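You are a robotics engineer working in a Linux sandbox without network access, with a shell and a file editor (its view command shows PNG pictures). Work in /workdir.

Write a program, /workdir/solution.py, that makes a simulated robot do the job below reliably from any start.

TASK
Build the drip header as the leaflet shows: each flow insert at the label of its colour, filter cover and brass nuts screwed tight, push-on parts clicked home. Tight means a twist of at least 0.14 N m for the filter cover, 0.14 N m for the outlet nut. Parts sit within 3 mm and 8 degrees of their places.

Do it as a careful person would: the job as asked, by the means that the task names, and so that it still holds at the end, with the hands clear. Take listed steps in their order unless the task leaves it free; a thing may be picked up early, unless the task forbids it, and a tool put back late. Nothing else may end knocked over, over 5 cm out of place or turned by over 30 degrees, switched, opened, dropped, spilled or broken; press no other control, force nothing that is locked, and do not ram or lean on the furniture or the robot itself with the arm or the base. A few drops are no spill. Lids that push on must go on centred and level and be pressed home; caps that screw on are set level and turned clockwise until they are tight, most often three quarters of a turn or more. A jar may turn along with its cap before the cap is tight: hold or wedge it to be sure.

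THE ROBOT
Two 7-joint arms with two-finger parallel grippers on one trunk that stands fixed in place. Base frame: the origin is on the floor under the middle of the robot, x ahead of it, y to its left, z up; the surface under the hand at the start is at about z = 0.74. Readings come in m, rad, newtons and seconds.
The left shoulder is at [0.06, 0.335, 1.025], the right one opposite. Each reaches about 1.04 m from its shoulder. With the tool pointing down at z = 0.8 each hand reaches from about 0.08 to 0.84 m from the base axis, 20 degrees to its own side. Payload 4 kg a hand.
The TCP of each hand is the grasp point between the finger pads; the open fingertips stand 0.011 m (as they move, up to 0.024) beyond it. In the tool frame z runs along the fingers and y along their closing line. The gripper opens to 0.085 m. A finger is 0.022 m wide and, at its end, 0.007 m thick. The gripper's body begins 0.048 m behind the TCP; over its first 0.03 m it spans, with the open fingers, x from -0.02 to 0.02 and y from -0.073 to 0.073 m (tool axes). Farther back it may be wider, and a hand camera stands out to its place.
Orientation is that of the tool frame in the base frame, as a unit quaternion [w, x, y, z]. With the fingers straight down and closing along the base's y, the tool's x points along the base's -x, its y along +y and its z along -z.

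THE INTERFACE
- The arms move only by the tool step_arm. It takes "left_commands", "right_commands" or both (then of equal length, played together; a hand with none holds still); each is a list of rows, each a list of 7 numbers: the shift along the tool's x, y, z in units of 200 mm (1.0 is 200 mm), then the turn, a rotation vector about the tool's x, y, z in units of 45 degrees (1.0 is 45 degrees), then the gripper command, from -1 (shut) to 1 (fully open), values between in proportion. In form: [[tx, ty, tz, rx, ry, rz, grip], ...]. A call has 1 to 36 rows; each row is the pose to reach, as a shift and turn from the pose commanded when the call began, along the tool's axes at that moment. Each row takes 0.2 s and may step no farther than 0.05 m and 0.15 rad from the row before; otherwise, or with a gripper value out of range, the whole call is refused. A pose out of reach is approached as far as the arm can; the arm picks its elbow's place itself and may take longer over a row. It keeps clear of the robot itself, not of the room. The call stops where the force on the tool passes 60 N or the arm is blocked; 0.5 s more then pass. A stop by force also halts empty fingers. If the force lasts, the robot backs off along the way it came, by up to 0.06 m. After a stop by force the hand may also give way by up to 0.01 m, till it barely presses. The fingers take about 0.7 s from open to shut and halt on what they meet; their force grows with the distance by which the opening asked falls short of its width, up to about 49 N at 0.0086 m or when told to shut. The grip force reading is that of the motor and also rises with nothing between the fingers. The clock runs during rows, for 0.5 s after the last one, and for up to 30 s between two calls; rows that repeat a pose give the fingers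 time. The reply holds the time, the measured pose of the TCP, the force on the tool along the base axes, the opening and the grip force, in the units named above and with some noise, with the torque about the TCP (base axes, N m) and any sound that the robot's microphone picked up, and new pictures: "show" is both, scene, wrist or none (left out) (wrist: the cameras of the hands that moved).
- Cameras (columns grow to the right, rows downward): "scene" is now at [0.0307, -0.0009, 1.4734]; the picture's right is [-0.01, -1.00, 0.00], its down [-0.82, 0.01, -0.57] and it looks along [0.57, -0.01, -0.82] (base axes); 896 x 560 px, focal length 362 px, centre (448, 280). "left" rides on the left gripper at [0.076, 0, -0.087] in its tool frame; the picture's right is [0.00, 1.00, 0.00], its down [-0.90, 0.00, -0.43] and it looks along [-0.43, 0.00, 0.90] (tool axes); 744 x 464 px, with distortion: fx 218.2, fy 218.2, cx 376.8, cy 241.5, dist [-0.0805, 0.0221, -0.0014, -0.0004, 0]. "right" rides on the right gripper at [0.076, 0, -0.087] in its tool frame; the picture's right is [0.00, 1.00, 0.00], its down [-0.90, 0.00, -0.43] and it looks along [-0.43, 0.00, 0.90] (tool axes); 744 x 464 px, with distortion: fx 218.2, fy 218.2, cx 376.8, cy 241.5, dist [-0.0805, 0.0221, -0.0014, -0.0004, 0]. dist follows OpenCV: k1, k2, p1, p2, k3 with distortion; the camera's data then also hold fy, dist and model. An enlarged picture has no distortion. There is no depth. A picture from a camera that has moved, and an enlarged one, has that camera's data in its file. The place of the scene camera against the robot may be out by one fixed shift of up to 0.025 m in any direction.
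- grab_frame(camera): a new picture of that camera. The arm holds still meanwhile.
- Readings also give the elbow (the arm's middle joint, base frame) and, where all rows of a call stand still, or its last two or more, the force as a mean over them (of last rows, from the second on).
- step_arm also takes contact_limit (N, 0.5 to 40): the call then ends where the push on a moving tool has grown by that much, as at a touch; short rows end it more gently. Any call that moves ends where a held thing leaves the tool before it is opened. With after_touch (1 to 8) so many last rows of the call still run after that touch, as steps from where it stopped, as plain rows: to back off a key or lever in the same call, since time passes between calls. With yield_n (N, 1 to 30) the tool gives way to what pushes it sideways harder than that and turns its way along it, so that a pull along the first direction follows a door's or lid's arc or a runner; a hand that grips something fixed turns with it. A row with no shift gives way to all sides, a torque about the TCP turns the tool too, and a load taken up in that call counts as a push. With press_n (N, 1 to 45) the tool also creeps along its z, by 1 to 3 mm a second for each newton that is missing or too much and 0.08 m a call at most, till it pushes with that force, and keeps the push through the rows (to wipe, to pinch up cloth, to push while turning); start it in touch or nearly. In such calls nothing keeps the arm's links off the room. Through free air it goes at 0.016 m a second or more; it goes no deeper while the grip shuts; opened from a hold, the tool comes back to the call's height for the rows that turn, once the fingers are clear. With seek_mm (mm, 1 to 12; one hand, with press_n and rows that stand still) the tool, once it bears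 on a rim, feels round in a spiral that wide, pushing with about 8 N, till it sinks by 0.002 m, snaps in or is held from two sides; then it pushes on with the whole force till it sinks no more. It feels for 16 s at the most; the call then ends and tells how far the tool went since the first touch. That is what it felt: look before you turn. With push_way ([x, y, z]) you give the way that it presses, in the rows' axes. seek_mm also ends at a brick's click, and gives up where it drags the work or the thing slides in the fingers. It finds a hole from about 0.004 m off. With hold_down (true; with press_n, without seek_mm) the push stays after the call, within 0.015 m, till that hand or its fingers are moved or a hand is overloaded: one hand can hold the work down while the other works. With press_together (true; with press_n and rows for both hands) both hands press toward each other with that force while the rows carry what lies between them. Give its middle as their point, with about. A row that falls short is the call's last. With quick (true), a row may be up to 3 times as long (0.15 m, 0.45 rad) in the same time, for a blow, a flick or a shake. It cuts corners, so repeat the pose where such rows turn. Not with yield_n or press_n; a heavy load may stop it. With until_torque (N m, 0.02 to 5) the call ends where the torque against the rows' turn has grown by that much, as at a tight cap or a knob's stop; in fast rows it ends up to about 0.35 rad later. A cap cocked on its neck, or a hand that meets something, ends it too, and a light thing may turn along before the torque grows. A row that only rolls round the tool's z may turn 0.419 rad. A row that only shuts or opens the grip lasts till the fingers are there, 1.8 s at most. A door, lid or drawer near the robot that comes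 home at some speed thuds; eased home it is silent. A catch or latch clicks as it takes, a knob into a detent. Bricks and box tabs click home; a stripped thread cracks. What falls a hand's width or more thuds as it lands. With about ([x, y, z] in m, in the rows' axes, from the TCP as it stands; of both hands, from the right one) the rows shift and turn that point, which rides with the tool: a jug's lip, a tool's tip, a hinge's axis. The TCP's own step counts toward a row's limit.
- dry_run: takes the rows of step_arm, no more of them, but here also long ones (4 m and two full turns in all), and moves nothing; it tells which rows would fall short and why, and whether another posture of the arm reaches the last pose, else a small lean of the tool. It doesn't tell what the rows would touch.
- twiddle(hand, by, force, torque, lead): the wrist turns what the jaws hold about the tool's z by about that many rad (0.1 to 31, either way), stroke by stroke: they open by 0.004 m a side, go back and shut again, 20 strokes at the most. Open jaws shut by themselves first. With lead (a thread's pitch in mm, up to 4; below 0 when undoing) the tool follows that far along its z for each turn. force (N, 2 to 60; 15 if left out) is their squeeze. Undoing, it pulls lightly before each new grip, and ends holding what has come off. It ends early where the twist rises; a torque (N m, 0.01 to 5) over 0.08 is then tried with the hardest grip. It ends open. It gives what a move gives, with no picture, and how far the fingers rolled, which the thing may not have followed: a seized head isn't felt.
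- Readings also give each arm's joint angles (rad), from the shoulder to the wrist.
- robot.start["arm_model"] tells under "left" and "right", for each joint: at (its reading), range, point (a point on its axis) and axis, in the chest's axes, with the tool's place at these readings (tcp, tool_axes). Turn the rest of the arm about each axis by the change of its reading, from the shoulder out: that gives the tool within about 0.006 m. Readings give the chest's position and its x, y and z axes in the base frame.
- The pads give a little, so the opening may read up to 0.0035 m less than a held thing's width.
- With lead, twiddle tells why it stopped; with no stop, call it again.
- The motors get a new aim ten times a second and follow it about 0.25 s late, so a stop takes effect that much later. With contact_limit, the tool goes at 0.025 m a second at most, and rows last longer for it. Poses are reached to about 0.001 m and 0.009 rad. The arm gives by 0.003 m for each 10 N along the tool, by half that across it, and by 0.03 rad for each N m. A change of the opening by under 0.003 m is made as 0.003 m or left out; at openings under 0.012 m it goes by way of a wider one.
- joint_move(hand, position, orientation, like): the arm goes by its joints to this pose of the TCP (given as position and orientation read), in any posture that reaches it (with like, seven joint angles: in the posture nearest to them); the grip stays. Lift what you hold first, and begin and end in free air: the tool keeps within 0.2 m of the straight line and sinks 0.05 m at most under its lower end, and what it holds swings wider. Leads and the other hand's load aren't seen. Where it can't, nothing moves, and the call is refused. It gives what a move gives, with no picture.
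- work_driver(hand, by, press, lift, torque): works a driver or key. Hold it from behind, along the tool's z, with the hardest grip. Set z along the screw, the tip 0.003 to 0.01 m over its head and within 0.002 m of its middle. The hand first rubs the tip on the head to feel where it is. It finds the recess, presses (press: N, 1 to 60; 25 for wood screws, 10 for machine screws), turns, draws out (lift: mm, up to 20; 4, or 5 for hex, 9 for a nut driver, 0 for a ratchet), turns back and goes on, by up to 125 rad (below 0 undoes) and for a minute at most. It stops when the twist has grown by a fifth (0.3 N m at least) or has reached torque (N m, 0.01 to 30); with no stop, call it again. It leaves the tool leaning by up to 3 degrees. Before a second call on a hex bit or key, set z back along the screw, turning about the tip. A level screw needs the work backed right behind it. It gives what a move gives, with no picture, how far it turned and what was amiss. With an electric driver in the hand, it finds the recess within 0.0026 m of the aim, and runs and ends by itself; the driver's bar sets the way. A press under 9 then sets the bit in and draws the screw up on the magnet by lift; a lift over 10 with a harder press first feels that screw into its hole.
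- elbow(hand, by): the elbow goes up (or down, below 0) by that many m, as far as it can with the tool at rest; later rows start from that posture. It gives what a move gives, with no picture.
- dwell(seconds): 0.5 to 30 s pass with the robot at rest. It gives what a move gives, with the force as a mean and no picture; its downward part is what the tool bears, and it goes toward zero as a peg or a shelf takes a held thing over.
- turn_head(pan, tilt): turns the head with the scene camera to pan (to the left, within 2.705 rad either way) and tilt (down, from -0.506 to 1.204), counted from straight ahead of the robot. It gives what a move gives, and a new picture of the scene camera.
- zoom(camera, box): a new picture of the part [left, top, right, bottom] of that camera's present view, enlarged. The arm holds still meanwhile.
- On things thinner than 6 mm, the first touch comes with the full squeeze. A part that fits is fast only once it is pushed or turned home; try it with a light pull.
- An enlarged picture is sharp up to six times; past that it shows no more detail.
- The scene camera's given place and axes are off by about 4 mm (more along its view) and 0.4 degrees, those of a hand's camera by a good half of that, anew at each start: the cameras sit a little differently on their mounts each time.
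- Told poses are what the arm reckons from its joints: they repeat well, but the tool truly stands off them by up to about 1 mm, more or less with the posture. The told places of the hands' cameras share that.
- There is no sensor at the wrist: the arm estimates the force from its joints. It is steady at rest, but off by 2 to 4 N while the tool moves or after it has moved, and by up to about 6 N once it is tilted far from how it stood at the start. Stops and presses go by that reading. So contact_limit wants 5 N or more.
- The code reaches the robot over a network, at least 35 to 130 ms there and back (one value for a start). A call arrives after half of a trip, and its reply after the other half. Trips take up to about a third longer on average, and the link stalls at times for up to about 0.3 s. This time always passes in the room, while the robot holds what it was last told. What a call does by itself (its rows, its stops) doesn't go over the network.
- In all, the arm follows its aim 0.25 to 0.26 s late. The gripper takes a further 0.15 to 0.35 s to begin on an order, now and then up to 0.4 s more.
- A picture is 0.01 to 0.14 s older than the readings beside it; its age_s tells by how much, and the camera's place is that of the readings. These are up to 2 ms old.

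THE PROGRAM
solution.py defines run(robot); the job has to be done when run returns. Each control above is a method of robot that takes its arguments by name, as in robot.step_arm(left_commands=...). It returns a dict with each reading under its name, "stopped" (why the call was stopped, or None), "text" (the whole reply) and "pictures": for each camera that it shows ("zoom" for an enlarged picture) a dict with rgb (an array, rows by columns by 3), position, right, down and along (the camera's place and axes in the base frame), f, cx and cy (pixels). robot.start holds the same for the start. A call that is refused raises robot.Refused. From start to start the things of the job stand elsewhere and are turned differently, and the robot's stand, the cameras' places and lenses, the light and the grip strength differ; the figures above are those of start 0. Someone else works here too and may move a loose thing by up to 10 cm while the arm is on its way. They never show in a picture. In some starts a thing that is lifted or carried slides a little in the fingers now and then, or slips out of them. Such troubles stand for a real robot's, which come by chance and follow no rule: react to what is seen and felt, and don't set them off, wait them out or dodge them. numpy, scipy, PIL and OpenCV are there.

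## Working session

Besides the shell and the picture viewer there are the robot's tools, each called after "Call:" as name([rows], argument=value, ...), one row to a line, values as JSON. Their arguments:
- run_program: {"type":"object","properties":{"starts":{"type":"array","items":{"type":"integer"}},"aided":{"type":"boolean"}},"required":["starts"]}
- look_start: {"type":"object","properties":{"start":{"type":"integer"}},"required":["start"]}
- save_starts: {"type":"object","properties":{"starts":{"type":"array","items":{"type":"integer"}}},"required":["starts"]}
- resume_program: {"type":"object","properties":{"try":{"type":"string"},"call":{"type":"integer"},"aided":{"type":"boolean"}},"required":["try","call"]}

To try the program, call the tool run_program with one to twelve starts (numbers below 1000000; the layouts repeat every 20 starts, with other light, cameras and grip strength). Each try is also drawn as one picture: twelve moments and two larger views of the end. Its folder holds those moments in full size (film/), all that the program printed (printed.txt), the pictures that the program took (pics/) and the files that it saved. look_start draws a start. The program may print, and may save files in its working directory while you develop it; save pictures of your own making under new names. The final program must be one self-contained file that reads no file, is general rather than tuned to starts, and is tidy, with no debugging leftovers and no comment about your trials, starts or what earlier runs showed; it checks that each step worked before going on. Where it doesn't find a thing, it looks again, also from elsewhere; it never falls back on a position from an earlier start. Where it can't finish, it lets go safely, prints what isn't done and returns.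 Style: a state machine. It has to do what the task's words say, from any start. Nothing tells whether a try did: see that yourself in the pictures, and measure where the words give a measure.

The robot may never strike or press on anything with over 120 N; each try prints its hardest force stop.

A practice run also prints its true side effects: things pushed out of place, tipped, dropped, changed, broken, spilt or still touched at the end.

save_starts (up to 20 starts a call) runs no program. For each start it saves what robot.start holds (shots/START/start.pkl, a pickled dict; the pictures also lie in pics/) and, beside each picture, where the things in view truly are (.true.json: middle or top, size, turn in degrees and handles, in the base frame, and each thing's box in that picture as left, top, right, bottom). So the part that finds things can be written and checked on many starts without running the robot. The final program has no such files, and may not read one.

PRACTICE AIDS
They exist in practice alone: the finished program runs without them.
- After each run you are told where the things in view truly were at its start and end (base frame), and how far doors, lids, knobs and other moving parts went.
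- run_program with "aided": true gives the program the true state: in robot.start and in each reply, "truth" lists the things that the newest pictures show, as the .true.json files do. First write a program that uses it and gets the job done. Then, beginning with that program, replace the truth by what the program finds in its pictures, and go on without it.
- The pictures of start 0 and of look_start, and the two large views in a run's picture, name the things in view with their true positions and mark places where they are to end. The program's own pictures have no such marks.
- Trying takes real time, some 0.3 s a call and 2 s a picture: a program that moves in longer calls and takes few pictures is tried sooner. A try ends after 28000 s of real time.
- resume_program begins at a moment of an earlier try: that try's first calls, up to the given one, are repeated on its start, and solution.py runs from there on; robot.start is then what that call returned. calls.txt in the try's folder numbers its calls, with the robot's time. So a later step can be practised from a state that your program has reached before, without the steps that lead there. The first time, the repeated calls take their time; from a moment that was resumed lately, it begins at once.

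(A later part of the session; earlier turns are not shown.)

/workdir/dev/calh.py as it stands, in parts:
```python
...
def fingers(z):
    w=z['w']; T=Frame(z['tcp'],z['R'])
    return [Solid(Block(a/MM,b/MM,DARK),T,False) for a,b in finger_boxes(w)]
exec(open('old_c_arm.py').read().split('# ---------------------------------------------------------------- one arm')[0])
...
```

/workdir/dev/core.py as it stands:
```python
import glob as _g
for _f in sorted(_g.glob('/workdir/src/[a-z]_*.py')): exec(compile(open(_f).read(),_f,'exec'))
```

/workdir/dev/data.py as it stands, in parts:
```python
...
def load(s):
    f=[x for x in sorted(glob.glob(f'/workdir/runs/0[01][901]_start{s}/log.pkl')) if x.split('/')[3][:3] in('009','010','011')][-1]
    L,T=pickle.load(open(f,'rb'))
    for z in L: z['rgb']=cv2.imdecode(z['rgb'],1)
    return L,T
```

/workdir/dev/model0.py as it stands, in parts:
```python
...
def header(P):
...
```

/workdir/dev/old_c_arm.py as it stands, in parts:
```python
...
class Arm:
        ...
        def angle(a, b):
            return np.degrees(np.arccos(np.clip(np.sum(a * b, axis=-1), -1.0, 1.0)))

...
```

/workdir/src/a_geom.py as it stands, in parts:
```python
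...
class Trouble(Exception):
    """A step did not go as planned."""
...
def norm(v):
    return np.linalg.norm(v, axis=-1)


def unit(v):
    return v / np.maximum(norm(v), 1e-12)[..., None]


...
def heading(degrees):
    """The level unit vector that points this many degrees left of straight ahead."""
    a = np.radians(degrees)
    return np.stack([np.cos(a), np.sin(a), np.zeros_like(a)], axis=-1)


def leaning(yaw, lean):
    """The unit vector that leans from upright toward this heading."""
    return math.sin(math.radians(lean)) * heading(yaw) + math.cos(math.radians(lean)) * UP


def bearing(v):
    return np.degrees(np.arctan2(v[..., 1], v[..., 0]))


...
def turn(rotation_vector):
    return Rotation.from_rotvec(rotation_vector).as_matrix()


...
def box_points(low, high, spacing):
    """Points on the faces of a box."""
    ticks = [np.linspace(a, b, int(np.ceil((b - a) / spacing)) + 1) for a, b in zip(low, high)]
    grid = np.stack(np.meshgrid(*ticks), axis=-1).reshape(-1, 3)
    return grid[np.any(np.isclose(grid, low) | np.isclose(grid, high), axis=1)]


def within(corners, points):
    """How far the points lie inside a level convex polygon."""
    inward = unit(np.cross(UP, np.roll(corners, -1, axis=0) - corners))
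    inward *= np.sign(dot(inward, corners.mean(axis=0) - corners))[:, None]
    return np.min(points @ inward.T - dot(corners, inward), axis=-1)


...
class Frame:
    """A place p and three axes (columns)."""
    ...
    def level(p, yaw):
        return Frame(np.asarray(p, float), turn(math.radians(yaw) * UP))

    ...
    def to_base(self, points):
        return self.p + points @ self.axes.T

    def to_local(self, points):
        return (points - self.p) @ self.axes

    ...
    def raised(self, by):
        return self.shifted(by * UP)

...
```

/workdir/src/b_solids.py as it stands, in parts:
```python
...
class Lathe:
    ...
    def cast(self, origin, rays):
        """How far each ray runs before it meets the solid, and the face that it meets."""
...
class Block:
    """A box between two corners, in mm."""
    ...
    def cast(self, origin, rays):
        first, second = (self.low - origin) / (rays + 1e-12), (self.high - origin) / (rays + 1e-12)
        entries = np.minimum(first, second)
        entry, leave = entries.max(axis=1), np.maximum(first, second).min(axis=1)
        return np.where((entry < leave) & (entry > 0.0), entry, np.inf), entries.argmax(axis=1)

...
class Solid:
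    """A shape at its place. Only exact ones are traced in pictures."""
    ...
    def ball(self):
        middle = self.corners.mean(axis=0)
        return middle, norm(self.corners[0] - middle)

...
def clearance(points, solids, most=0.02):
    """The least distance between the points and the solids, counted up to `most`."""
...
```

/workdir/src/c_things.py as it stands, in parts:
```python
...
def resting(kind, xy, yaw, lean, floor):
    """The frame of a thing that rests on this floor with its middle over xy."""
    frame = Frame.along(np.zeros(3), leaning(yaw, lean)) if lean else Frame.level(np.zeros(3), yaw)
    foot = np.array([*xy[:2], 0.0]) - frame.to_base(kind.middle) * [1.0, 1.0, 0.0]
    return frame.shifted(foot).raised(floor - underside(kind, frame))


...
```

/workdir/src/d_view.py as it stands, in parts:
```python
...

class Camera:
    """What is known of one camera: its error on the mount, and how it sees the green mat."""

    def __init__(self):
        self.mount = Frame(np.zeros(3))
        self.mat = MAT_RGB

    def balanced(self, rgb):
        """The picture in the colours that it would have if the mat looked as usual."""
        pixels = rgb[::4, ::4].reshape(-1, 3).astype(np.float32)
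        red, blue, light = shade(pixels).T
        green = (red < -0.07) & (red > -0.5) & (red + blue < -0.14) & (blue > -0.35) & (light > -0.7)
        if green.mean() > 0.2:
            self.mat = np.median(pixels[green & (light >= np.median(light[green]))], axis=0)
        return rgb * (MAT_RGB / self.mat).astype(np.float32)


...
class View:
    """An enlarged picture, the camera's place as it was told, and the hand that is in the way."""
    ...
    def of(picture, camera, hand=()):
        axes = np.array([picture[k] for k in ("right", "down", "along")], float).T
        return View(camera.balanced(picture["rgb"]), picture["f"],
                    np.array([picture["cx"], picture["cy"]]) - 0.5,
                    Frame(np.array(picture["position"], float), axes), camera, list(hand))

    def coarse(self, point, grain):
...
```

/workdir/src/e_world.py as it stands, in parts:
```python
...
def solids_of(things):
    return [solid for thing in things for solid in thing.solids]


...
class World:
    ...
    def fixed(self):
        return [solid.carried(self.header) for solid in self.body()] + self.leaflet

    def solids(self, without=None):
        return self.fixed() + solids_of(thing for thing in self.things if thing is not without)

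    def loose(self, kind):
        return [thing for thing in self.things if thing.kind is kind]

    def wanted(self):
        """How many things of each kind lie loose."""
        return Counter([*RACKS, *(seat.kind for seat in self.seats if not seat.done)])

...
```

View /workdir/dev/mos2.png

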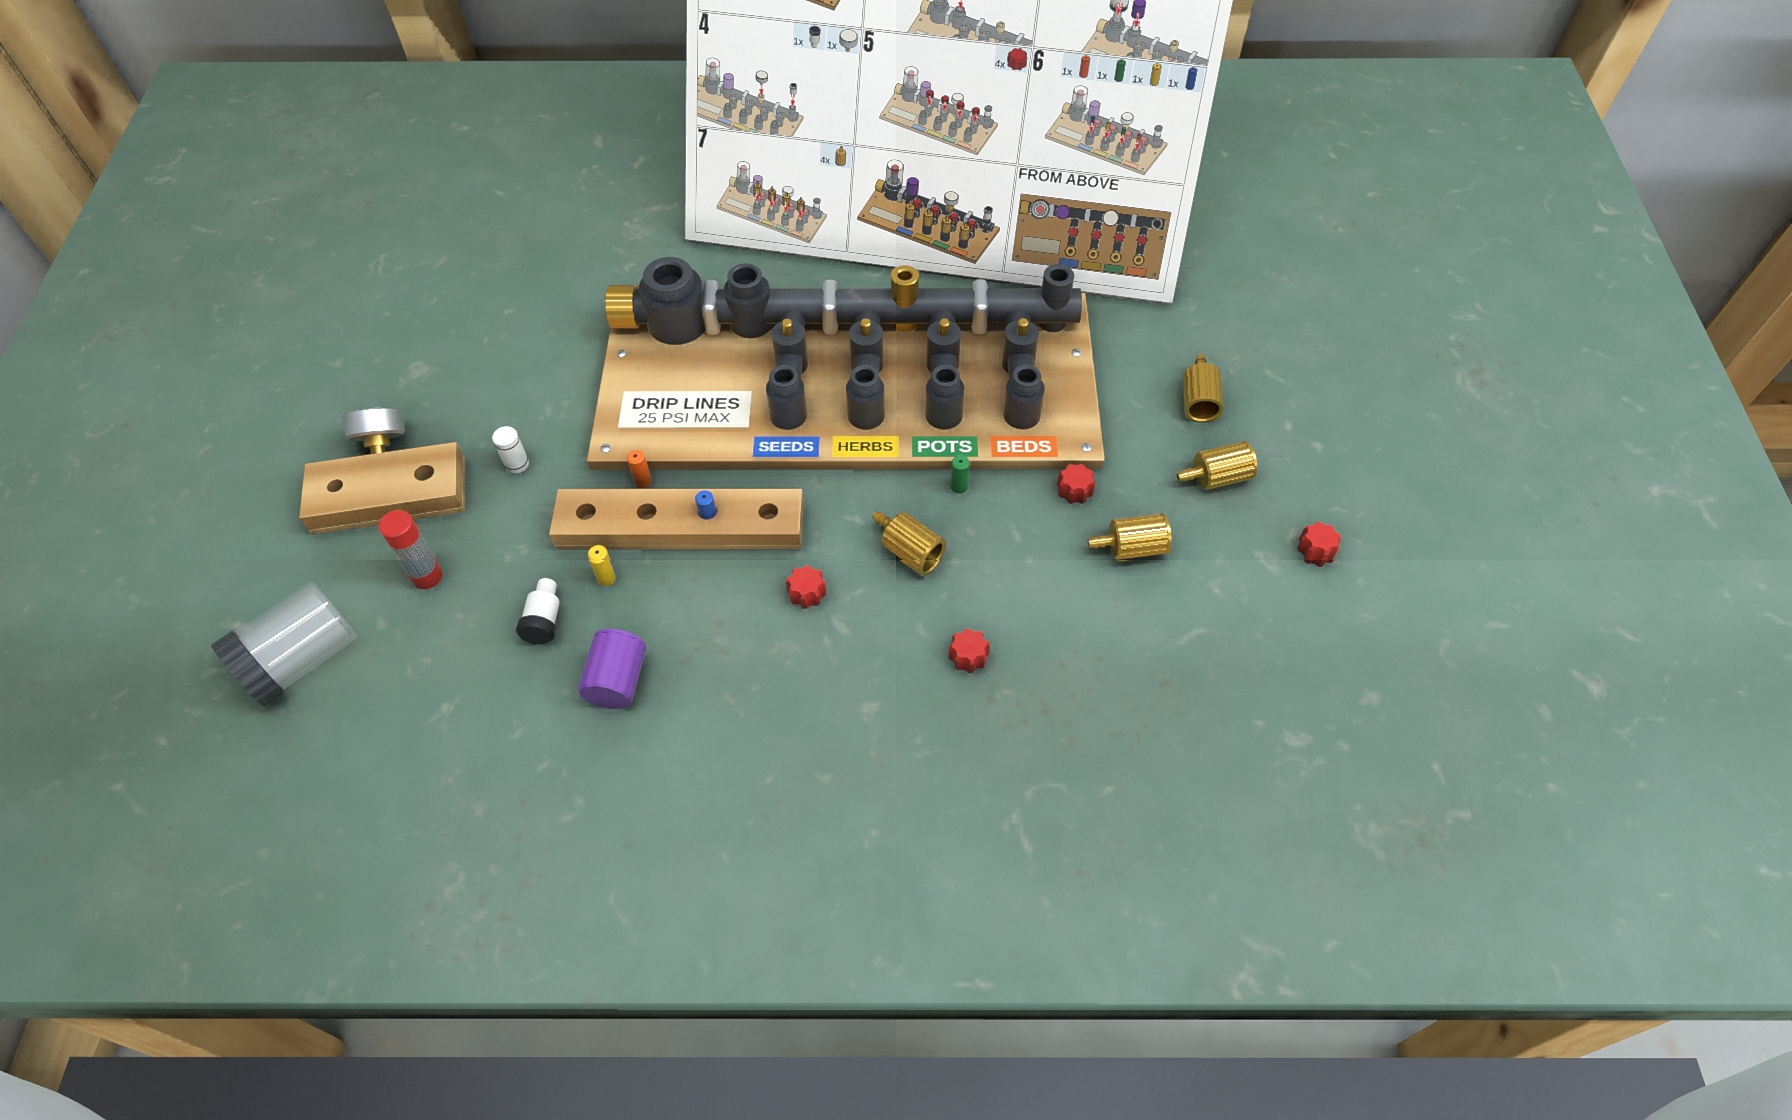

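```bash
cd /workdir && cat > src/f_hand.py <<'EOF'


# ---------------------------------------------------------------- the hand and the room that it needs

FULL_OPENING = 0.085
PAD_HALF_WIDTH, PAD_LENGTH = 0.011, 0.0375
FINGER_GAP = 4.0 * MM
# Half width, inner and outer face, and back and front from the fingertip, of a finger's pieces (mm).
FINGER_PIECES = ((11, 0, 7, -38, 0), (11, 5, 14, -40, -6), (15, 2, 18, -48, -33),
                 (15, 2, 33, -60, -41), (19, -2, 40, -80, -58), (20, -8, 46, -104, -78))
BODY_BLOCKS = [Block(*corners, DARK) for corners in (
    ((-20, -42, -100), (20, 42, -46)),       # palm
    ((-40, -40, -260), (40, 40, -97)),       # wrist
    ((-65, -65, -370), (65, 65, -250)),      # wrist joint
    ((62, -18, -116), (91, 18, -79)),        # camera
    ((85, -18, -110), (102, 18, -86)),
    ((-56, -20, -116), (-32, 20, -78)),      # block opposite the camera
    ((35, -52, -162), (82, 52, -136)))]      # housing above the camera


def fingertip(opening):
    """How far beyond the TCP the fingertips stand; they swing on links of 57 mm."""
    swing = opening / 2.0 / 0.05715 - 0.094
    return 0.05715 * math.sqrt(1.0 - swing * swing) - 0.0324


def finger_blocks(opening, tip):
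    """Blocks round the pads, fingers and links, in the tool frame; the two pads come first."""
    blocks = []
    for half, inner, outer, back, front in FINGER_PIECES:
        y0, y1 = opening / MM / 2.0 + inner, min(opening / MM / 2.0 + outer, 76.0)
        z0, z1 = tip / MM + back, tip / MM + front
        blocks += [Block((-half, y0, z0), (half, y1, z1), DARK), Block((-half, -y1, z0), (half, -y0, z1), DARK)]
    return blocks


@lru_cache
def hand_points(width, gap=FINGER_GAP):
    """Points on the hand, open by this gap beside a thing of this width; the fingertips come first."""
    fingers = finger_blocks(min(width + 2.0 * gap, FULL_OPENING), fingertip(width))
    spacings = [0.0056] * 4 + [0.011] * 8 + [0.014, 0.03, 0.05, 0.012, 0.012, 0.02, 0.025]
    return np.vstack([box_points(block.low, block.high, spacing)
                      for block, spacing in zip(fingers + BODY_BLOCKS, spacings)])


class Terrain:
    """The height of all that stands on the table, on a millimetre grid."""
    CORNER, CELLS = np.array([0.1, -0.7]), np.array([1050, 1400])

    def __init__(self, solids):
        heights = np.full(self.CELLS, TABLE_Z, np.float32)
        for solid in solids:
            cells = self.cells(solid.corners)
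            window = tuple(slice(low, high + 1) for low, high in zip(cells.min(axis=0), cells.max(axis=0)))
            ground = self.places(window)
            origin = solid.ball[0] + 50.0 * UP
            rays = unit(ground.reshape(-1, 3) - origin)
            tops = origin[2] + rays[:, 2] * solid.cast(origin, rays)[0]
            heights[window] = np.maximum(heights[window], tops.reshape(ground.shape[:2]))
        self.maps = {0: heights}

    def cells(self, points):
        return np.clip(((points[..., :2] - self.CORNER) / MM + 0.5).astype(np.int32), 0, self.CELLS - 1)

    def places(self, window):
        xy = self.CORNER + MM * np.moveaxis(np.mgrid[window], 0, -1)
        return np.concatenate([xy, np.full_like(xy[..., :1], TABLE_Z)], axis=-1)

    def height(self, points, berth=0):
        """The greatest height within this many millimetres of each point."""
        if berth not in self.maps:
            shape = cv2.MORPH_ELLIPSE if berth < 8 else cv2.MORPH_RECT
            self.maps[berth] = cv2.dilate(self.maps[0], cv2.getStructuringElement(shape, (2 * berth + 1,) * 2))
        cells = self.cells(points)
        return self.maps[berth][cells[..., 0], cells[..., 1]]

    def headroom(self, p, axes, points, berth):
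        """For each of these tool poses: how far the points that ride with it are above the terrain."""
        rooms = [np.zeros(0)]
        for first in range(0, len(p), 100):
            placed = p[first:first + 100, None] + points @ axes[first:first + 100].transpose(0, 2, 1)
            rooms.append(np.min(placed[..., 2] - self.height(placed, berth), axis=1))
        return np.concatenate(rooms)

    def room(self, poses, points, berth):
        return self.headroom(np.array([pose.p for pose in poses]), np.array([pose.axes for pose in poses]),
                             points, berth)

    def free_spots(self, mat, wishes):
        """Open places on the mat, one near each of the wished ones."""
        window = np.s_[0:self.CELLS[0]:5, 0:self.CELLS[1]:5]
        places = self.places(window)
        bare = (self.height(places, 3) < TABLE_Z + MM) & (within(mat, places) > 0.03)
        room = 5.0 * MM * cv2.distanceTransform(bare.astype(np.uint8), cv2.DIST_L2, 5)
        spots = []
        for wish in wishes:
            merit = 3.0 * np.minimum(room, 0.075) - norm(places[..., :2] - wish[:2]) - (room < 0.04)
            best = places[np.unravel_index(np.argmax(merit), merit.shape)]
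            if all(norm(best - other) > 0.04 for other in spots):
                spots.append(best)
        return spots
EOF
cat > src/g_arm.py <<'EOF'


# ---------------------------------------------------------------- the robot

ROW_SHIFT, ROW_TURN = 0.04, 7.5


class Link:
    """The robot's controls, with the latest readings and the sounds heard."""

    def __init__(self, robot):
        self.robot, self.last, self.sounds = robot, robot.start, ""

    def call(self, control, **arguments):
        try:
            reply = getattr(self.robot, control)(**arguments)
        except self.robot.Refused as refusal:
            raise Trouble(f"{control} was refused: {refusal}") from refusal
        if "left_position" in reply:
            self.last = reply
        self.sounds += str(reply.get("heard") or "")
        return reply

    def zoom(self, camera, left, top, width):
        """An enlarged picture of a part of the camera's view, this many pixels wide."""
        rows, columns = self.robot.start["pictures"][camera]["rgb"].shape[:2]
        height = round(width * rows / columns)
        left, top = int(np.clip(left, 0, columns - width)), int(np.clip(top, 0, rows - height))
        return self.call("zoom", camera=camera, box=[left, top, left + width, top + height])["pictures"]["zoom"]


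def between(start, end, shift=ROW_SHIFT, turning=ROW_TURN):
    """Poses on the straight way to the end, at most this far apart."""
    rotation = Rotation.from_matrix(end.axes @ start.axes.T).as_rotvec()
    count = int(max(norm(end.p - start.p) / shift, math.degrees(norm(rotation)) / turning)) + 1
    return [Frame(start.p + share * (end.p - start.p), turn(share * rotation) @ start.axes)
            for share in np.arange(1, count + 1) / count]


def askew(first, second):
    """The angle between the axes of two frames, in degrees."""
    return np.degrees(np.arccos(np.clip((np.sum(first * second, axis=(-1, -2)) - 1.0) / 2.0, -1.0, 1.0)))


class Arm:
    """Moves one arm, knows which poses suit it, and takes pictures with its camera."""

    def __init__(self, link, name):
        self.link, self.name = link, name
        start = link.robot.start
        joints = np.array(start["arm_model"][name]["point"])
        self.shoulder = joints[1] + start["chest position"]
        self.upper, self.fore = norm(joints[3] - joints[1]), norm(joints[5] - joints[3])
        self.hand = norm(start["arm_model"][name]["tcp"] - joints[5])
        self.offset = np.zeros(3)       # by how much the told places are off
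        self.grip, self.aim = self.width, self.pose
        self.camera = Camera()
        self.lens = self.pose.inverse @ camera_frame(start["pictures"][name])
        self.parked = False

    def reading(self, what):
        return self.link.last[f"{self.name}_{what}"]

    @property
    def width(self):
        return self.reading("gripper_width")

    @property
    def pose(self):
        w, x, y, z = self.reading("orientation")
        return Frame(self.reading("position") - self.offset, Rotation.from_quat([x, y, z, w]).as_matrix())

    # ------------------------------------------------------------ what suits the arm

    def _posture(self, p, z):
        """With the elbow up: the wrist's place, the elbow's hinge and the forearm's direction."""
        wrist = p - self.hand * z
        reach, out = norm(wrist - self.shoulder), unit(wrist - self.shoulder)
        hinge = unit(np.cross(UP, out))
        along = (self.upper ** 2 - self.fore ** 2 + reach ** 2) / (2.0 * reach)
        rise = np.sqrt(np.maximum(self.upper ** 2 - along ** 2, 0.0))
        return wrist, hinge, unit((reach - along)[..., None] * out - rise[..., None] * np.cross(out, hinge))

    def strain(self, p, axes):
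        """How near the poses are to the arm's limits: up to 1 suits it well."""
        wrist, hinge, forearm = self._posture(p, axes[..., 2])
        reach, bend = norm(wrist - self.shoulder), angle(forearm, axes[..., 2])
        bend_axis = unit(np.cross(forearm, axes[..., 2]))
        return 1.0 + np.max([(reach - (self.upper + self.fore - 0.012)) / 0.06,
                             (0.33 - reach) / 0.15,
                             (bend - 102.0) / 60.0,
                             (28.0 - bend) / 60.0,
                             (angle(bend_axis, hinge) - 80.0) / 100.0,
                             (40.0 - angle(bend_axis, axes[..., 1])) / 120.0,
                             (0.25 - wrist[..., 0]) / 0.25,
                             (np.abs(wrist[..., 1]) - 0.58) / 0.25], axis=0)

    def most_strain(self, poses):
        return self.strain(np.array([pose.p for pose in poses]), np.array([pose.axes for pose in poses])).max()

    def _polar(self, pose):
        """The wrist's distance and bearing from the shoulder, the tool's height, direction and roll."""
        wrist, _, forearm = self._posture(pose.p, pose.z)
        out, bend_axis = wrist - self.shoulder, unit(np.cross(forearm, pose.z))
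        roll = math.atan2(-bend_axis @ pose.axes[:, 0], bend_axis @ pose.axes[:, 1]) % (2.0 * np.pi)
        return np.array([norm(out[:2]), bearing(out), pose.p[2],
                         *(pose.z @ Frame.level(UP, bearing(out)).axes), roll])

    def _from_polar(self, polar):
        z = unit(Frame.level(UP, polar[1]).axes @ polar[3:6])
        p = np.array([*(self.shoulder + polar[0] * heading(polar[1]) + self.hand * z)[:2], polar[2]])
        y = turn(-polar[6] * z) @ unit(np.cross(self._posture(p, z)[2], z))
        return Frame(p, np.column_stack([np.cross(y, z), y, z]))

    def _sweep(self, stations):
        """Close poses round the shoulder, which never wind the wrist past its stop."""
        poses = [self._from_polar(stations[0])]
        for start, end in zip(stations, stations[1:]):
            for share in np.linspace(0.0, 1.0, 161)[1:]:
                pose = self._from_polar(start + share * (end - start))
                if share == 1.0 or norm(pose.p - poses[-1].p) > 0.022 or askew(pose.axes, poses[-1].axes) > 5.0:
                    poses.append(pose)
        return poses

    def route(self, goal, terrain, points):
        """Poses from here to the goal that keep the points that ride with the tool above the terrain."""
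        first, last = self._polar(self.pose), self._polar(goal)
        drawn_in = [np.array([np.clip(end[0] - 0.08, 0.42, 0.6), *end[1:]]) for end in (first, last)]
        upright = [np.array([0.52, *end[1:3], 0.0, 0.0, -1.0, np.clip(end[6], 1.0, 5.3)]) for end in (first, last)]
        routes = []
        for via in ([], drawn_in, upright):
            poses = self._sweep([first, *via, last])
            lowest = np.array([pose.to_base(points)[:, 2].min() for pose in poses])
            lift = np.maximum(0.015 - terrain.room(poses, points, 15), TABLE_Z + 0.035 - lowest)
            heights = np.pad(np.array([pose.p[2] for pose in poses]) + np.maximum(lift, 0.0), 1, "edge")
            heights = np.max([heights[:-2], heights[1:-1], heights[2:]], axis=0)
            heights = np.minimum(np.maximum.accumulate(heights), np.maximum.accumulate(heights[::-1])[::-1])
            routes.append([pose.raised(height - pose.p[2]) for pose, height in zip(poses, heights)])
            if self.most_strain(routes[-1]) < 1.12:
                return routes[-1]
        return min(routes, key=self.most_strain)

    # ------------------------------------------------------------ moving

    def send(self, poses, grips=None, **options):
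        """One call with a row for each pose."""
        rows = [[*(self.aim.to_local(pose.p) / 0.2),
                 *(Rotation.from_matrix(self.aim.axes.T @ pose.axes).as_rotvec() / (np.pi / 4.0)),
                 float(np.clip(2.0 * grip / FULL_OPENING - 1.0, -1.0, 1.0))]
                for pose, grip in zip(poses, grips or [self.grip] * len(poses))]
        reply = self.link.call("step_arm", **{f"{self.name}_commands": rows}, **options)
        self.parked = False
        if "out of reach" in reply["text"]:
            self.aim = self.pose
            raise Trouble(f"the {self.name} arm did not reach its pose")
        self.aim = self.pose if reply["stopped"] or "press_n" in options else poses[-1]
        return reply

    def follow(self, poses):
        """Goes through the poses, in as many rows as it takes."""
        rows = [row for start, end in zip([self.aim, *poses], poses) for row in between(start, end)]
        while rows:
            count = min(len(rows), 36)
            while askew(self.aim.axes, np.array([row.axes for row in rows[:count]])).max() > 165.0:
                count -= 1
            stopped = self.send(rows[:count])["stopped"]
            if stopped:
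                raise Trouble(f"the {self.name} arm was stopped: {stopped}")
            rows = rows[count:]

    def go(self, goal, way=(), tolerance=0.3 * MM):
        """Goes along the way to the goal and takes out what error is left."""
        self.follow([*way, goal, goal])
        for _ in range(3):
            if norm(self.pose.p - goal.p) < tolerance and askew(self.pose.axes, goal.axes) < 0.3 + tolerance / MM / 4:
                break
            self.aim = self.pose
            self.follow([goal, goal])

    def travel(self, goal, terrain, points, tolerance=2.0 * MM):
        """Goes over the terrain to the goal."""
        way = self.route(goal, terrain, points)
        self.go(goal, [way[0], *way, way[-1]], tolerance)

    def feel(self, goal, limit=6.0):
        """Goes slowly toward the goal until the tool touches; tells whether it did."""
        return bool(self.send(between(self.aim, goal, max(3.0 * MM, norm(goal.p - self.aim.p) / 30.0)),
                              contact_limit=limit)["stopped"])

    def press_down(self, force, rows=8, **options):
        return self.send([self.aim] * rows, press_n=force, push_way=list(-self.aim.axes[2]), **options)

    def set_grip(self, opening):
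        self.grip = opening
        self.send([self.aim])

    @property
    def rest_pose(self):
        side = math.copysign(1.0, self.shoulder[1])
        return tool_pose(np.array([0.34, 0.5 * side, 1.02]), 110.0 * side, 0.0)

    def unwind(self):
        """Goes by the joints to the rest pose, with the elbow up and the wrist in mid range."""
        x, y, z, w = Rotation.from_matrix(self.rest_pose.axes).as_quat()
        self.link.call("joint_move", hand=self.name, position=list(self.rest_pose.p),
                       orientation=[w, x, y, z], like=[-0.5, 0.1, 0.0, 1.6, 0.0, 1.4, 1.7])
        self.aim, self.parked = self.pose, True

    # ------------------------------------------------------------ looking

    def viewpoint(self, point, distance, spin, tilt):
        """The pose from which the camera sees the point well clear of the fingers."""
        axes = tool_pose(point, bearing(point - self.shoulder) + spin, tilt).axes
        return Frame(point - axes @ (self.lens.p + distance * leaning(180.0, 15.0)), axes)

    def look(self, point, breadth):
        """A view about this broad round the point."""
        picture = self.link.robot.start["pictures"][self.name]
        x, y, z = (self.pose @ self.lens).to_local(point)
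        rows, columns = picture["rgb"].shape[:2]
        width = int(np.clip(picture["f"] * breadth / z, columns / 5.0, columns / 1.7))
        zoomed = self.link.zoom(self.name, picture["cx"] + picture["f"] * x / z - width / 2.0,
                                picture["cy"] + picture["f"] * y / z - width * rows / columns / 2.0, width)
        hand = [Solid(block, self.pose, False)
                for block in finger_blocks(self.width, fingertip(self.width)) + BODY_BLOCKS[:1]]
        return View.of({**zoomed, "position": zoomed["position"] - self.offset}, self.camera, hand)


def tool_pose(p, yaw, tilt):
    """At no yaw the camera is toward the robot; a tilt lifts the camera's side."""
    return Frame.level(p, yaw) @ Frame(np.zeros(3), turn([0.0, math.radians(180.0 + tilt), 0.0]))
EOF
python3 - <<'EOF'
import re
p='/workdir/src/d_view.py';s=open(p).read()
s=s.replace('''        axes = np.array([picture[k] for k in ("right", "down", "along")], float).T
        return View(camera.balanced(picture["rgb"]), picture["f"],
                    np.array([picture["cx"], picture["cy"]]) - 0.5,
                    Frame(np.array(picture["position"], float), axes), camera, list(hand))
''','''        return View(camera.balanced(picture["rgb"]), picture["f"],
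                    np.array([picture["cx"], picture["cy"]]) - 0.5, camera_frame(picture), camera, list(hand))
''')
s=s.replace('''class Camera:
''','''def camera_frame(picture):
    axes = np.array([picture[k] for k in ("right", "down", "along")], float).T
    return Frame(np.array(picture["position"], float), Rotation.from_matrix(axes).as_matrix())


class Camera:
''')
open(p,'w').write(s)
EOF
cat > src/h_plan.py <<'EOF'


# ---------------------------------------------------------------- planning how to carry a part

SPINS = np.arange(0.0, 360.0, 15.0)
SLANTS = (0, 10, 20, 30, 35, 40, 45, 50, 55, 70, 90, 110, 130, 145, 180)
BERTHS = ((1, 12.0), (2, 6.0), (4, 2.0), (7, 0.0))      # room beside the hand in mm, and its cost
CARRY_COST = 12.0


@dataclass(frozen=True, eq=False)
class Holds:
    """The ways to hold a kind of part: its foot and axes in the tool frame, and a cost for each."""
    p: np.ndarray
    axes: np.ndarray
    cost: np.ndarray

    def __getitem__(self, k):
        return Frame(self.p[k], self.axes[k])


@lru_cache
def holds_of(kind):
    tip, stations = fingertip(kind.width), MM * np.arange(kind.hold[0] + 0.25, kind.hold[1], 0.5)
    pad = np.array([[x, 0.0, z] for x in (-PAD_HALF_WIDTH, PAD_HALF_WIDTH) for z in (tip, tip - PAD_LENGTH)])
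    points = hand_points(kind.width)
    palm = points[points[:, 2] < tip - PAD_LENGTH - 6.0 * MM]
    enough, holds = min(0.016, 0.9 * np.ptp(stations)), []
    for slant in sorted({sign * slant for slant in SLANTS for sign in (1, -1)} - {-180}):
        axes = turn([0.0, math.radians(180.0 - slant), 0.0])
        up, forward = axes[:, 2], axes[:, 0] * (1.0 if slant < 0 else -1.0)
        for bite in MM * np.array([4.5, 8.0, 11.0, 16.0] if slant % 180 else [11.0]):
            good = []
            for low in np.arange(stations[-1], stations[0] - PAD_LENGTH, -3.0 * MM):
                frame = Frame(forward * (np.max(pad @ forward) - bite) + up * (np.min(pad @ up) - low), axes)
                x, _, z = (frame.p + stations[:, None] * up).T
                depth = np.min([PAD_HALF_WIDTH - np.abs(x), tip - z, z - tip + PAD_LENGTH], axis=0)
                contact = 0.5 * MM * np.sum(np.clip(depth / (3.0 * MM), 0.0, 1.0))
                if contact > 0.3 * enough and clearance(palm, [Solid(kind.shape, frame)]) > 2.0 * MM:
                    good.append((frame.p, axes, 10.0 * max(1.0 - contact / enough, 0.0)
                                 + 2.0 * max(1.0 - depth.max() / 0.008, 0.0) + 0.1 * len(good)))
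            holds += good[:6] + good[7::4]
    return Holds(*map(np.array, zip(*holds)))


class Stand:
    """A way for a part to stand, with the cost of each arm, hold and spin round the part's axis there."""

    def __init__(self, kind, frame, terrain, arms, lift=0.04):
        self.kind, self.frame, self.holds = kind, Frame.along(frame.p, frame.z), holds_of(kind)
        spun = self.frame.axes @ turn(np.radians(SPINS)[:, None] * UP)
        self.axes = spun[None] @ self.holds.axes.transpose(0, 2, 1)[:, None]
        self.p = frame.p - (self.axes @ self.holds.p[:, None, :, None])[..., 0]
        tilt, roll = angle(self.axes[..., 2], -UP), np.abs(angle(self.axes[..., 1], UP) - 90.0)
        strain = np.array([np.maximum(arm.strain(self.p, self.axes), arm.strain(self.p + lift * UP, self.axes))
                           for arm in arms])
        cost = np.full(tilt.shape, np.inf)
        left = np.nonzero((tilt < 58.0) & (roll < 32.0) & (strain.min(axis=0) <= 1.0))
        points = hand_points(kind.width)
        for some, berth, price in [(points[::23], 1, np.inf), *((points, *entry) for entry in BERTHS)]:
            free = terrain.headroom(self.p[left], self.axes[left], some, berth) > 1.7 * MM
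            left = tuple(index[free] for index in left)
            cost[left] = price
        self.cost = np.where(strain <= 1.0, cost + tilt / 25.0 + roll / 4.0 + 12.0 * np.maximum(strain - 0.8, 0.0),
                             np.inf)
        self.strokes = np.zeros(self.cost.shape)

    def pose(self, hold, spin):
        return Frame(self.p[hold, spin], self.axes[hold, spin])

    def leave_room_to_screw(self):
        """Prices each pose by the strokes that it takes to screw the part home from there."""
        worst, best = self.cost, np.full(self.cost.shape, np.inf)
        for count in range(1, 17):
            worst = np.maximum(worst, np.roll(self.cost, count, axis=-1))
            cost = worst + 60.0 / count if count >= 4 else np.full(worst.shape, np.inf)
            self.strokes[cost < best] = count * SPINS[1]
            best = np.minimum(best, cost)
        self.cost = best

    def costs_to(self, other):
        """For each arm and hold: the cost of a carry from here to the other stand."""
        return CARRY_COST + self.holds.cost + self.cost.min(axis=2) + other.cost.min(axis=2)


@dataclass(eq=False)
class Carry:
    """One arm takes a thing and puts it at a goal: onto its seat, or down on the mat."""
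    arm: Arm
    thing: Thing
    held: Frame         # the thing in the tool frame
    take: Frame         # the tool where it takes the thing
    put: Frame          # the tool where it has put the thing
    seat: Seat = None
    stroke: float = 0.0


class Planner:
    """Finds the first carry of the cheapest way to bring a part to its seat."""

    def __init__(self, world, arms):
        self.world, self.arms = world, arms
        self.terrain = Terrain(world.solids())

    def _source(self, thing):
        """The thing's stand; poses that are far from where the hands now are cost more."""
        stand = Stand(thing.kind, thing.frame, Terrain(self.world.solids(without=thing)), self.arms)
        for cost, arm in zip(stand.cost, self.arms):
            away = np.minimum(askew(stand.axes, arm.pose.axes) / 12.0, 2.0) + 12.0 * norm(stand.p - arm.pose.p)
            cost += np.minimum(away, 4.0) + arm.parked
        return stand

    def _seat_stand(self, seat):
        world = self.world
        inner = [other.kind.height for other in world.seats if other.done and norm(other.foot.p - seat.foot.p) < MM]
        terrain = Terrain(world.fixed() + solids_of(thing for thing in world.things if not world.seated(thing, seat)))
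        stand = Stand(seat.kind, world.place(seat), terrain, self.arms, max([0.02, *inner]) + 0.025)
        stand.cost += angle(stand.axes[..., 2], -UP) / 12.0
        if seat.kind.joint == SCREW:
            stand.leave_room_to_screw()
        return stand

    def _stops(self, kind, ways):
        """Stands on free spots of the mat, for these (yaw, lean)."""
        wishes = [self.world.header.p * [0.0, 0.5, 0.0] + [0.45, y, 0.0] for y in (0.0, -0.2, 0.2)]
        return [Stand(kind, resting(kind, place, yaw, lean, TABLE_Z), self.terrain, self.arms)
                for place in self.terrain.free_spots(self.world.mat, wishes) for yaw, lean in ways]

    def _best(self, sources, goals):
        """The cheapest carry from a source to a goal, each goal with the cost of what is then left."""
        cost, thing, source, goal = min(
            ((source.costs_to(goal).min() + rest, thing, source, goal) for thing, source in sources
             for goal, rest in goals), key=lambda entry: entry[0], default=(np.inf, None, None, None))
        if cost == np.inf:
            return cost, None
        costs = source.costs_to(goal)
        side, hold = np.unravel_index(np.argmin(costs), costs.shape)
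        first, last = np.argmin(source.cost[side, hold]), np.argmin(goal.cost[side, hold])
        return cost, Carry(self.arms[side], thing, source.holds[hold], source.pose(hold, first),
                           goal.pose(hold, last), stroke=goal.strokes[side, hold, last])

    def carry_for(self, seat, things):
        """The next carry that brings one of the things nearer to the seat, or None."""
        kind, final = seat.kind, self._seat_stand(seat)
        sources = [(thing, self._source(thing)) for thing in things]
        cost, carry = self._best(sources, [(final, 0.0)])
        if carry:
            carry.seat = seat
        goals, least = [(final, 0.0)], CARRY_COST + np.min(final.cost.min(axis=2) + final.holds.cost)
        for ways in ([(0, 0)], [(yaw, lying_lean(kind)) for yaw in (135, 180, 225)]):
            if cost < least + CARRY_COST + 8.0:
                break
            stops = [(stop, min(stop.costs_to(goal).min() + rest for goal, rest in goals))
                     for stop in self._stops(kind, ways)]
            goals += stops
            other_cost, other = self._best(sources, stops)
            if other_cost + 3.0 < cost:
                cost, carry = other_cost, other
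        return carry

    def carry_aside(self, things):
        """A carry that takes a neighbour of the things out of the way, or None."""
        def distance(other):
            return min(norm(other.middle - thing.middle) for thing in things if thing is not other)

        for other in sorted((other for other in self.world.things if other.kind.joint and [other] != things),
                            key=distance):
            if distance(other) < 0.1:
                ways = [(0, 0)] + [(yaw, lying_lean(other.kind)) for yaw in (135, 225) if other.lean > 30.0]
                carry = self._best([(other, self._source(other))],
                                   [(stop, 0.0) for stop in self._stops(other.kind, ways)])[1]
                if carry:
                    return carry
        return None


def lying_lean(kind):
    return min(kind.leans, key=lambda lean: abs(lean - 90.0))
EOF
python3 - <<'EOF'
p='/workdir/src/e_world.py';s=open(p).read()
s=s.replace('''    def wanted(self):
''','''    def seated(self, thing, seat):
        """Whether the thing stands in or on the seat, if not yet fast."""
        offset = thing.frame.p - self.place(seat).p
        return thing.kind is seat.kind and thing.lean < 10.0 and norm(offset[:2]) < 3.0 * MM and offset[2] < 0.01

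    def wanted(self):
''')
open(p,'w').write(s)
EOF
cat > dev/plan.py <<'EOF'
from det2 import *
class Rob:
    def __init__(s,n): s.start=pickle.load(open(f'/workdir/shots/{n}/start.pkl','rb'))
def arms_for(s):
    L=Link(Rob(s));A=[Arm(L,h) for h in HANDS]
    for a in A: setpose(a,a.rest_pose);a.parked=True
    return A
def setpose(a,P):
    x,y,z,w=Rotation.from_matrix(P.axes).as_quat();a.link.last={**a.link.last,a.name+'_position':P.p,a.name+'_orientation':[w,x,y,z]};a.aim=P
def desc(a,P):
    return f"({P.p[0]:.3f},{P.p[1]:.3f},{P.p[2]:.3f}) spin {np.degrees(a._polar(P)[6]):.0f} tilt {np.degrees(np.arctan2(P.axes[2,0],-P.axes[2,2])):.0f} roll {angle(P.axes[:,1],UP)-90:.0f} st {a.most_strain([P]):.2f}"
if __name__=='__main__':
  V=os.environ.get('V') if (os:=__import__('os')) else 0
  for s in map(int,sys.argv[1:]):
    W=world(s);A=arms_for(s);t0=time.time();out=[];worst=0
    for seat in W.seats:
        tag=''
        for n in range(6):
            t1=time.time();P=Planner(W,A);c=P.carry_for(seat,W.loose(seat.kind)) or P.carry_aside(W.loose(seat.kind))
            if not c: tag+='X';break
            a=c.arm;T=Terrain(W.solids(c.thing));pts=np.vstack([hand_points(c.thing.kind.width),c.held.to_base(c.thing.kind.shape.skin)])
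            st=a.most_strain(a.route(c.take.raised(.05),P.terrain,hand_points(c.thing.kind.width)));setpose(a,c.take.raised(.03))
            st=max(st,a.most_strain(a.route(c.put.raised(.04),T,pts)));setpose(a,c.put.raised(.04));a.parked=False;worst=max(worst,st)
            for b in A:
                if b is not a: setpose(b,b.rest_pose);b.parked=True
            slant=np.degrees(np.arctan2(c.held.z[0],-c.held.z[2]))
            if V: print(seat.kind.name,a.name,c.thing.kind.name,f'slant {slant:.0f}',desc(a,c.take),'->',desc(a,c.put),c.stroke,'route %.2f'%st,'%.1fs'%(time.time()-t1))
            bs=[max([b for b in(1,2,4,7) if T.room([Q],hand_points(c.thing.kind.width),b)[0]>.0017],default=0) for Q in(c.take,c.put)]
            c.thing.frame=c.put@c.held
            tag+=a.name[0]+('F' if c.seat else 'S' if c.thing.lean<1 else 'L')+('!' if c.thing.kind is not seat.kind else '')+(f'{slant:.0f}' if c.seat and abs(slant)>1 else '')+(f'/{c.stroke:.0f}' if c.stroke else '')+(f'b{min(bs)}' if min(bs)<4 else '')
            if c.seat: W.things.remove(c.thing);break
        seat.done=True;out.append(tag)
    print(s,W.header.p[:2].round(3),' '.join(out),'route %.2f'%worst,'%.0fs'%(time.time()-t0),flush=True)
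EOF
cd dev && export OMP_NUM_THREADS=1 OPENBLAS_NUM_THREADS=1 && sed -i "s/^exec(open('old_c_arm.py').*$//; s/for a,b in finger_boxes(w)\]/for a,b in [(k.low,k.high) for k in finger_blocks(w,fingertip(w))]]/" calh.py && python3 -c "
from core import *
for k in (SCREEN,CAP,COVER,VENT,GAUGE,WHEEL,NUT,INSERTS[BLUE]): print(k.name,len(holds_of(k).p),len(hand_points(k.width)))
print(tool_pose(UP,0,30).axes)
" && V=1 python3 plan.py 0
```

```text
filter screen 942 1378
cartridge cap 906 1346
filter cover 991 1346
air vent 617 1346
pressure gauge 688 1346
handwheel 686 1378
brass nut 850 1346
blue flow insert 842 1346
[[-0.8660254  0.        -0.5      ]
 [ 0.         1.         0.       ]
 [ 0.5        0.        -0.8660254]]
filter screen left filter screen slant 10 (0.661,0.253,0.811) spin 227 tilt 10 roll 0 st 0.70 -> (0.719,0.118,0.863) spin 234 tilt 10 roll 0 st 0.45 0.0 route 0.68 2.8s
pressure cartridge left pressure cartridge slant 10 (0.469,0.168,0.784) spin 63 tilt 10 roll 0 st 0.82 -> (0.723,0.061,0.834) spin 238 tilt 10 roll 0 st 0.55 0.0 route 0.79 1.8s
cartridge cap left cartridge cap slant -90 (0.663,0.434,0.773) spin 196 tilt 0 roll 0 st 0.54 -> (0.446,-0.021,0.773) spin 178 tilt 0 roll 0 st 0.74 0.0 route 0.77 5.7s
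cartridge cap right cartridge cap slant 50 (0.441,-0.016,0.772) spin 219 tilt -40 roll -0 st 0.80 -> (0.723,0.046,0.830) spin 283 tilt 50 roll 0 st 0.76 0.0 route 0.80 1.0s
filter cover left filter cover slant 55 (0.433,0.341,0.776) spin 156 tilt -37 roll -0 st 0.72 -> (0.459,-0.181,0.812) spin 56 tilt 55 roll 0 st 0.86 0.0 route 0.84 8.5s
filter cover left filter cover slant 10 (0.453,-0.187,0.811) spin 89 tilt 10 roll 0 st 0.59 -> (0.720,0.118,0.863) spin 250 tilt 10 roll 0 st 0.54 120.0 route 0.84 2.8s
air vent left air vent slant 50 (0.484,0.260,0.768) spin 197 tilt -37 roll -0 st 0.66 -> (0.708,-0.185,0.843) spin 271 tilt 50 roll 0 st 0.81 0.0 route 0.77 1.1s
pressure gauge right pressure gauge slant 10 (0.380,0.216,0.786) spin 143 tilt 10 roll 0 st 0.71 -> (0.724,-0.064,0.836) spin 189 tilt 10 roll 0 st 0.42 0.0 route 0.68 1.9s
handwheel left handwheel slant 0 (0.416,-0.100,0.768) spin 66 tilt 0 roll 0 st 0.79 -> (0.677,0.025,0.816) spin 72 tilt 0 roll 0 st 0.74 0.0 route 0.79 1.8s
handwheel right handwheel slant 0 (0.729,-0.303,0.768) spin 72 tilt 0 roll 0 st 0.73 -> (0.677,-0.035,0.816) spin 94 tilt 0 roll 0 st 0.57 0.0 route 0.73 1.6s
handwheel right handwheel slant 0 (0.438,0.088,0.768) spin 72 tilt 0 roll 0 st 0.73 -> (0.677,-0.095,0.816) spin 159 tilt 0 roll 0 st 0.48 0.0 route 0.73 1.2s
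handwheel right handwheel slant 0 (0.713,-0.230,0.768) spin 81 tilt 0 roll 0 st 0.66 -> (0.677,-0.155,0.816) spin 89 tilt 0 roll 0 st 0.59 0.0 route 0.66 0.8s
blue flow insert right blue flow insert slant 0 (0.568,0.080,0.781) spin 141 tilt 0 roll 0 st 0.39 -> (0.625,0.025,0.825) spin 73 tilt 0 roll 0 st 0.73 0.0 route 0.73 1.6s
yellow flow insert right yellow flow insert slant 0 (0.520,0.197,0.787) spin 56 tilt 0 roll 0 st 0.87 -> (0.625,-0.035,0.831) spin 77 tilt 0 roll 0 st 0.69 0.0 route 0.88 1.3s
green flow insert right green flow insert slant 0 (0.560,-0.029,0.781) spin 89 tilt 0 roll 0 st 0.59 -> (0.625,-0.095,0.825) spin 67 tilt 0 roll 0 st 0.77 0.0 route 0.77 1.8s
orange flow insert right orange flow insert slant 0 (0.404,0.020,0.781) spin 164 tilt 0 roll 0 st 0.79 -> (0.625,-0.155,0.825) spin 72 tilt 0 roll 0 st 0.73 0.0 route 0.77 2.1s
brass nut left brass nut slant 55 (0.348,-0.111,0.769) spin 152 tilt -33 roll -0 st 0.80 -> (0.461,-0.179,0.779) spin 55 tilt 55 roll 0 st 0.88 0.0 route 0.88 6.7s
brass nut left brass nut slant 0 (0.450,-0.190,0.783) spin 68 tilt 0 roll 0 st 0.76 -> (0.625,0.025,0.827) spin 299 tilt 0 roll 0 st 0.82 240.0 route 0.85 2.9s
brass nut left brass nut slant 55 (0.427,-0.277,0.769) spin 95 tilt -35 roll -0 st 0.99 -> (0.461,-0.179,0.773) spin 54 tilt 55 roll 0 st 0.88 0.0 route 0.99 5.7s
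brass nut left brass nut slant 0 (0.450,-0.190,0.783) spin 68 tilt 0 roll 0 st 0.76 -> (0.625,-0.035,0.827) spin 288 tilt 0 roll 0 st 0.74 225.0 route 0.85 2.6s
brass nut right brass nut slant 55 (0.513,-0.125,0.769) spin 140 tilt -35 roll -0 st 0.92 -> (0.446,0.159,0.779) spin 310 tilt 55 roll 0 st 0.91 0.0 route 0.90 5.5s
brass nut right brass nut slant 0 (0.435,0.170,0.783) spin 67 tilt 0 roll 0 st 0.78 -> (0.625,-0.095,0.827) spin 292 tilt 0 roll 0 st 0.77 225.0 route 0.89 2.4s
brass nut right brass nut slant 40 (0.322,-0.228,0.767) spin 181 tilt -50 roll -0 st 0.96 -> (0.441,0.159,0.781) spin 301 tilt 40 roll 0 st 0.84 0.0 route 0.99 5.1s
brass nut right brass nut slant 0 (0.435,0.170,0.783) spin 67 tilt 0 roll 0 st 0.78 -> (0.625,-0.155,0.827) spin 297 tilt 0 roll 0 st 0.81 225.0 route 0.81 2.2s
0 [ 0.625 -0.065] lF10 lF10 lLrF50 lSlF10/120 lF50 rF10 lF rF rF rF rF rF rF rF lSlF/240 lSlF/225 rSrF/225 rSrF/225 route 0.99 72s
```

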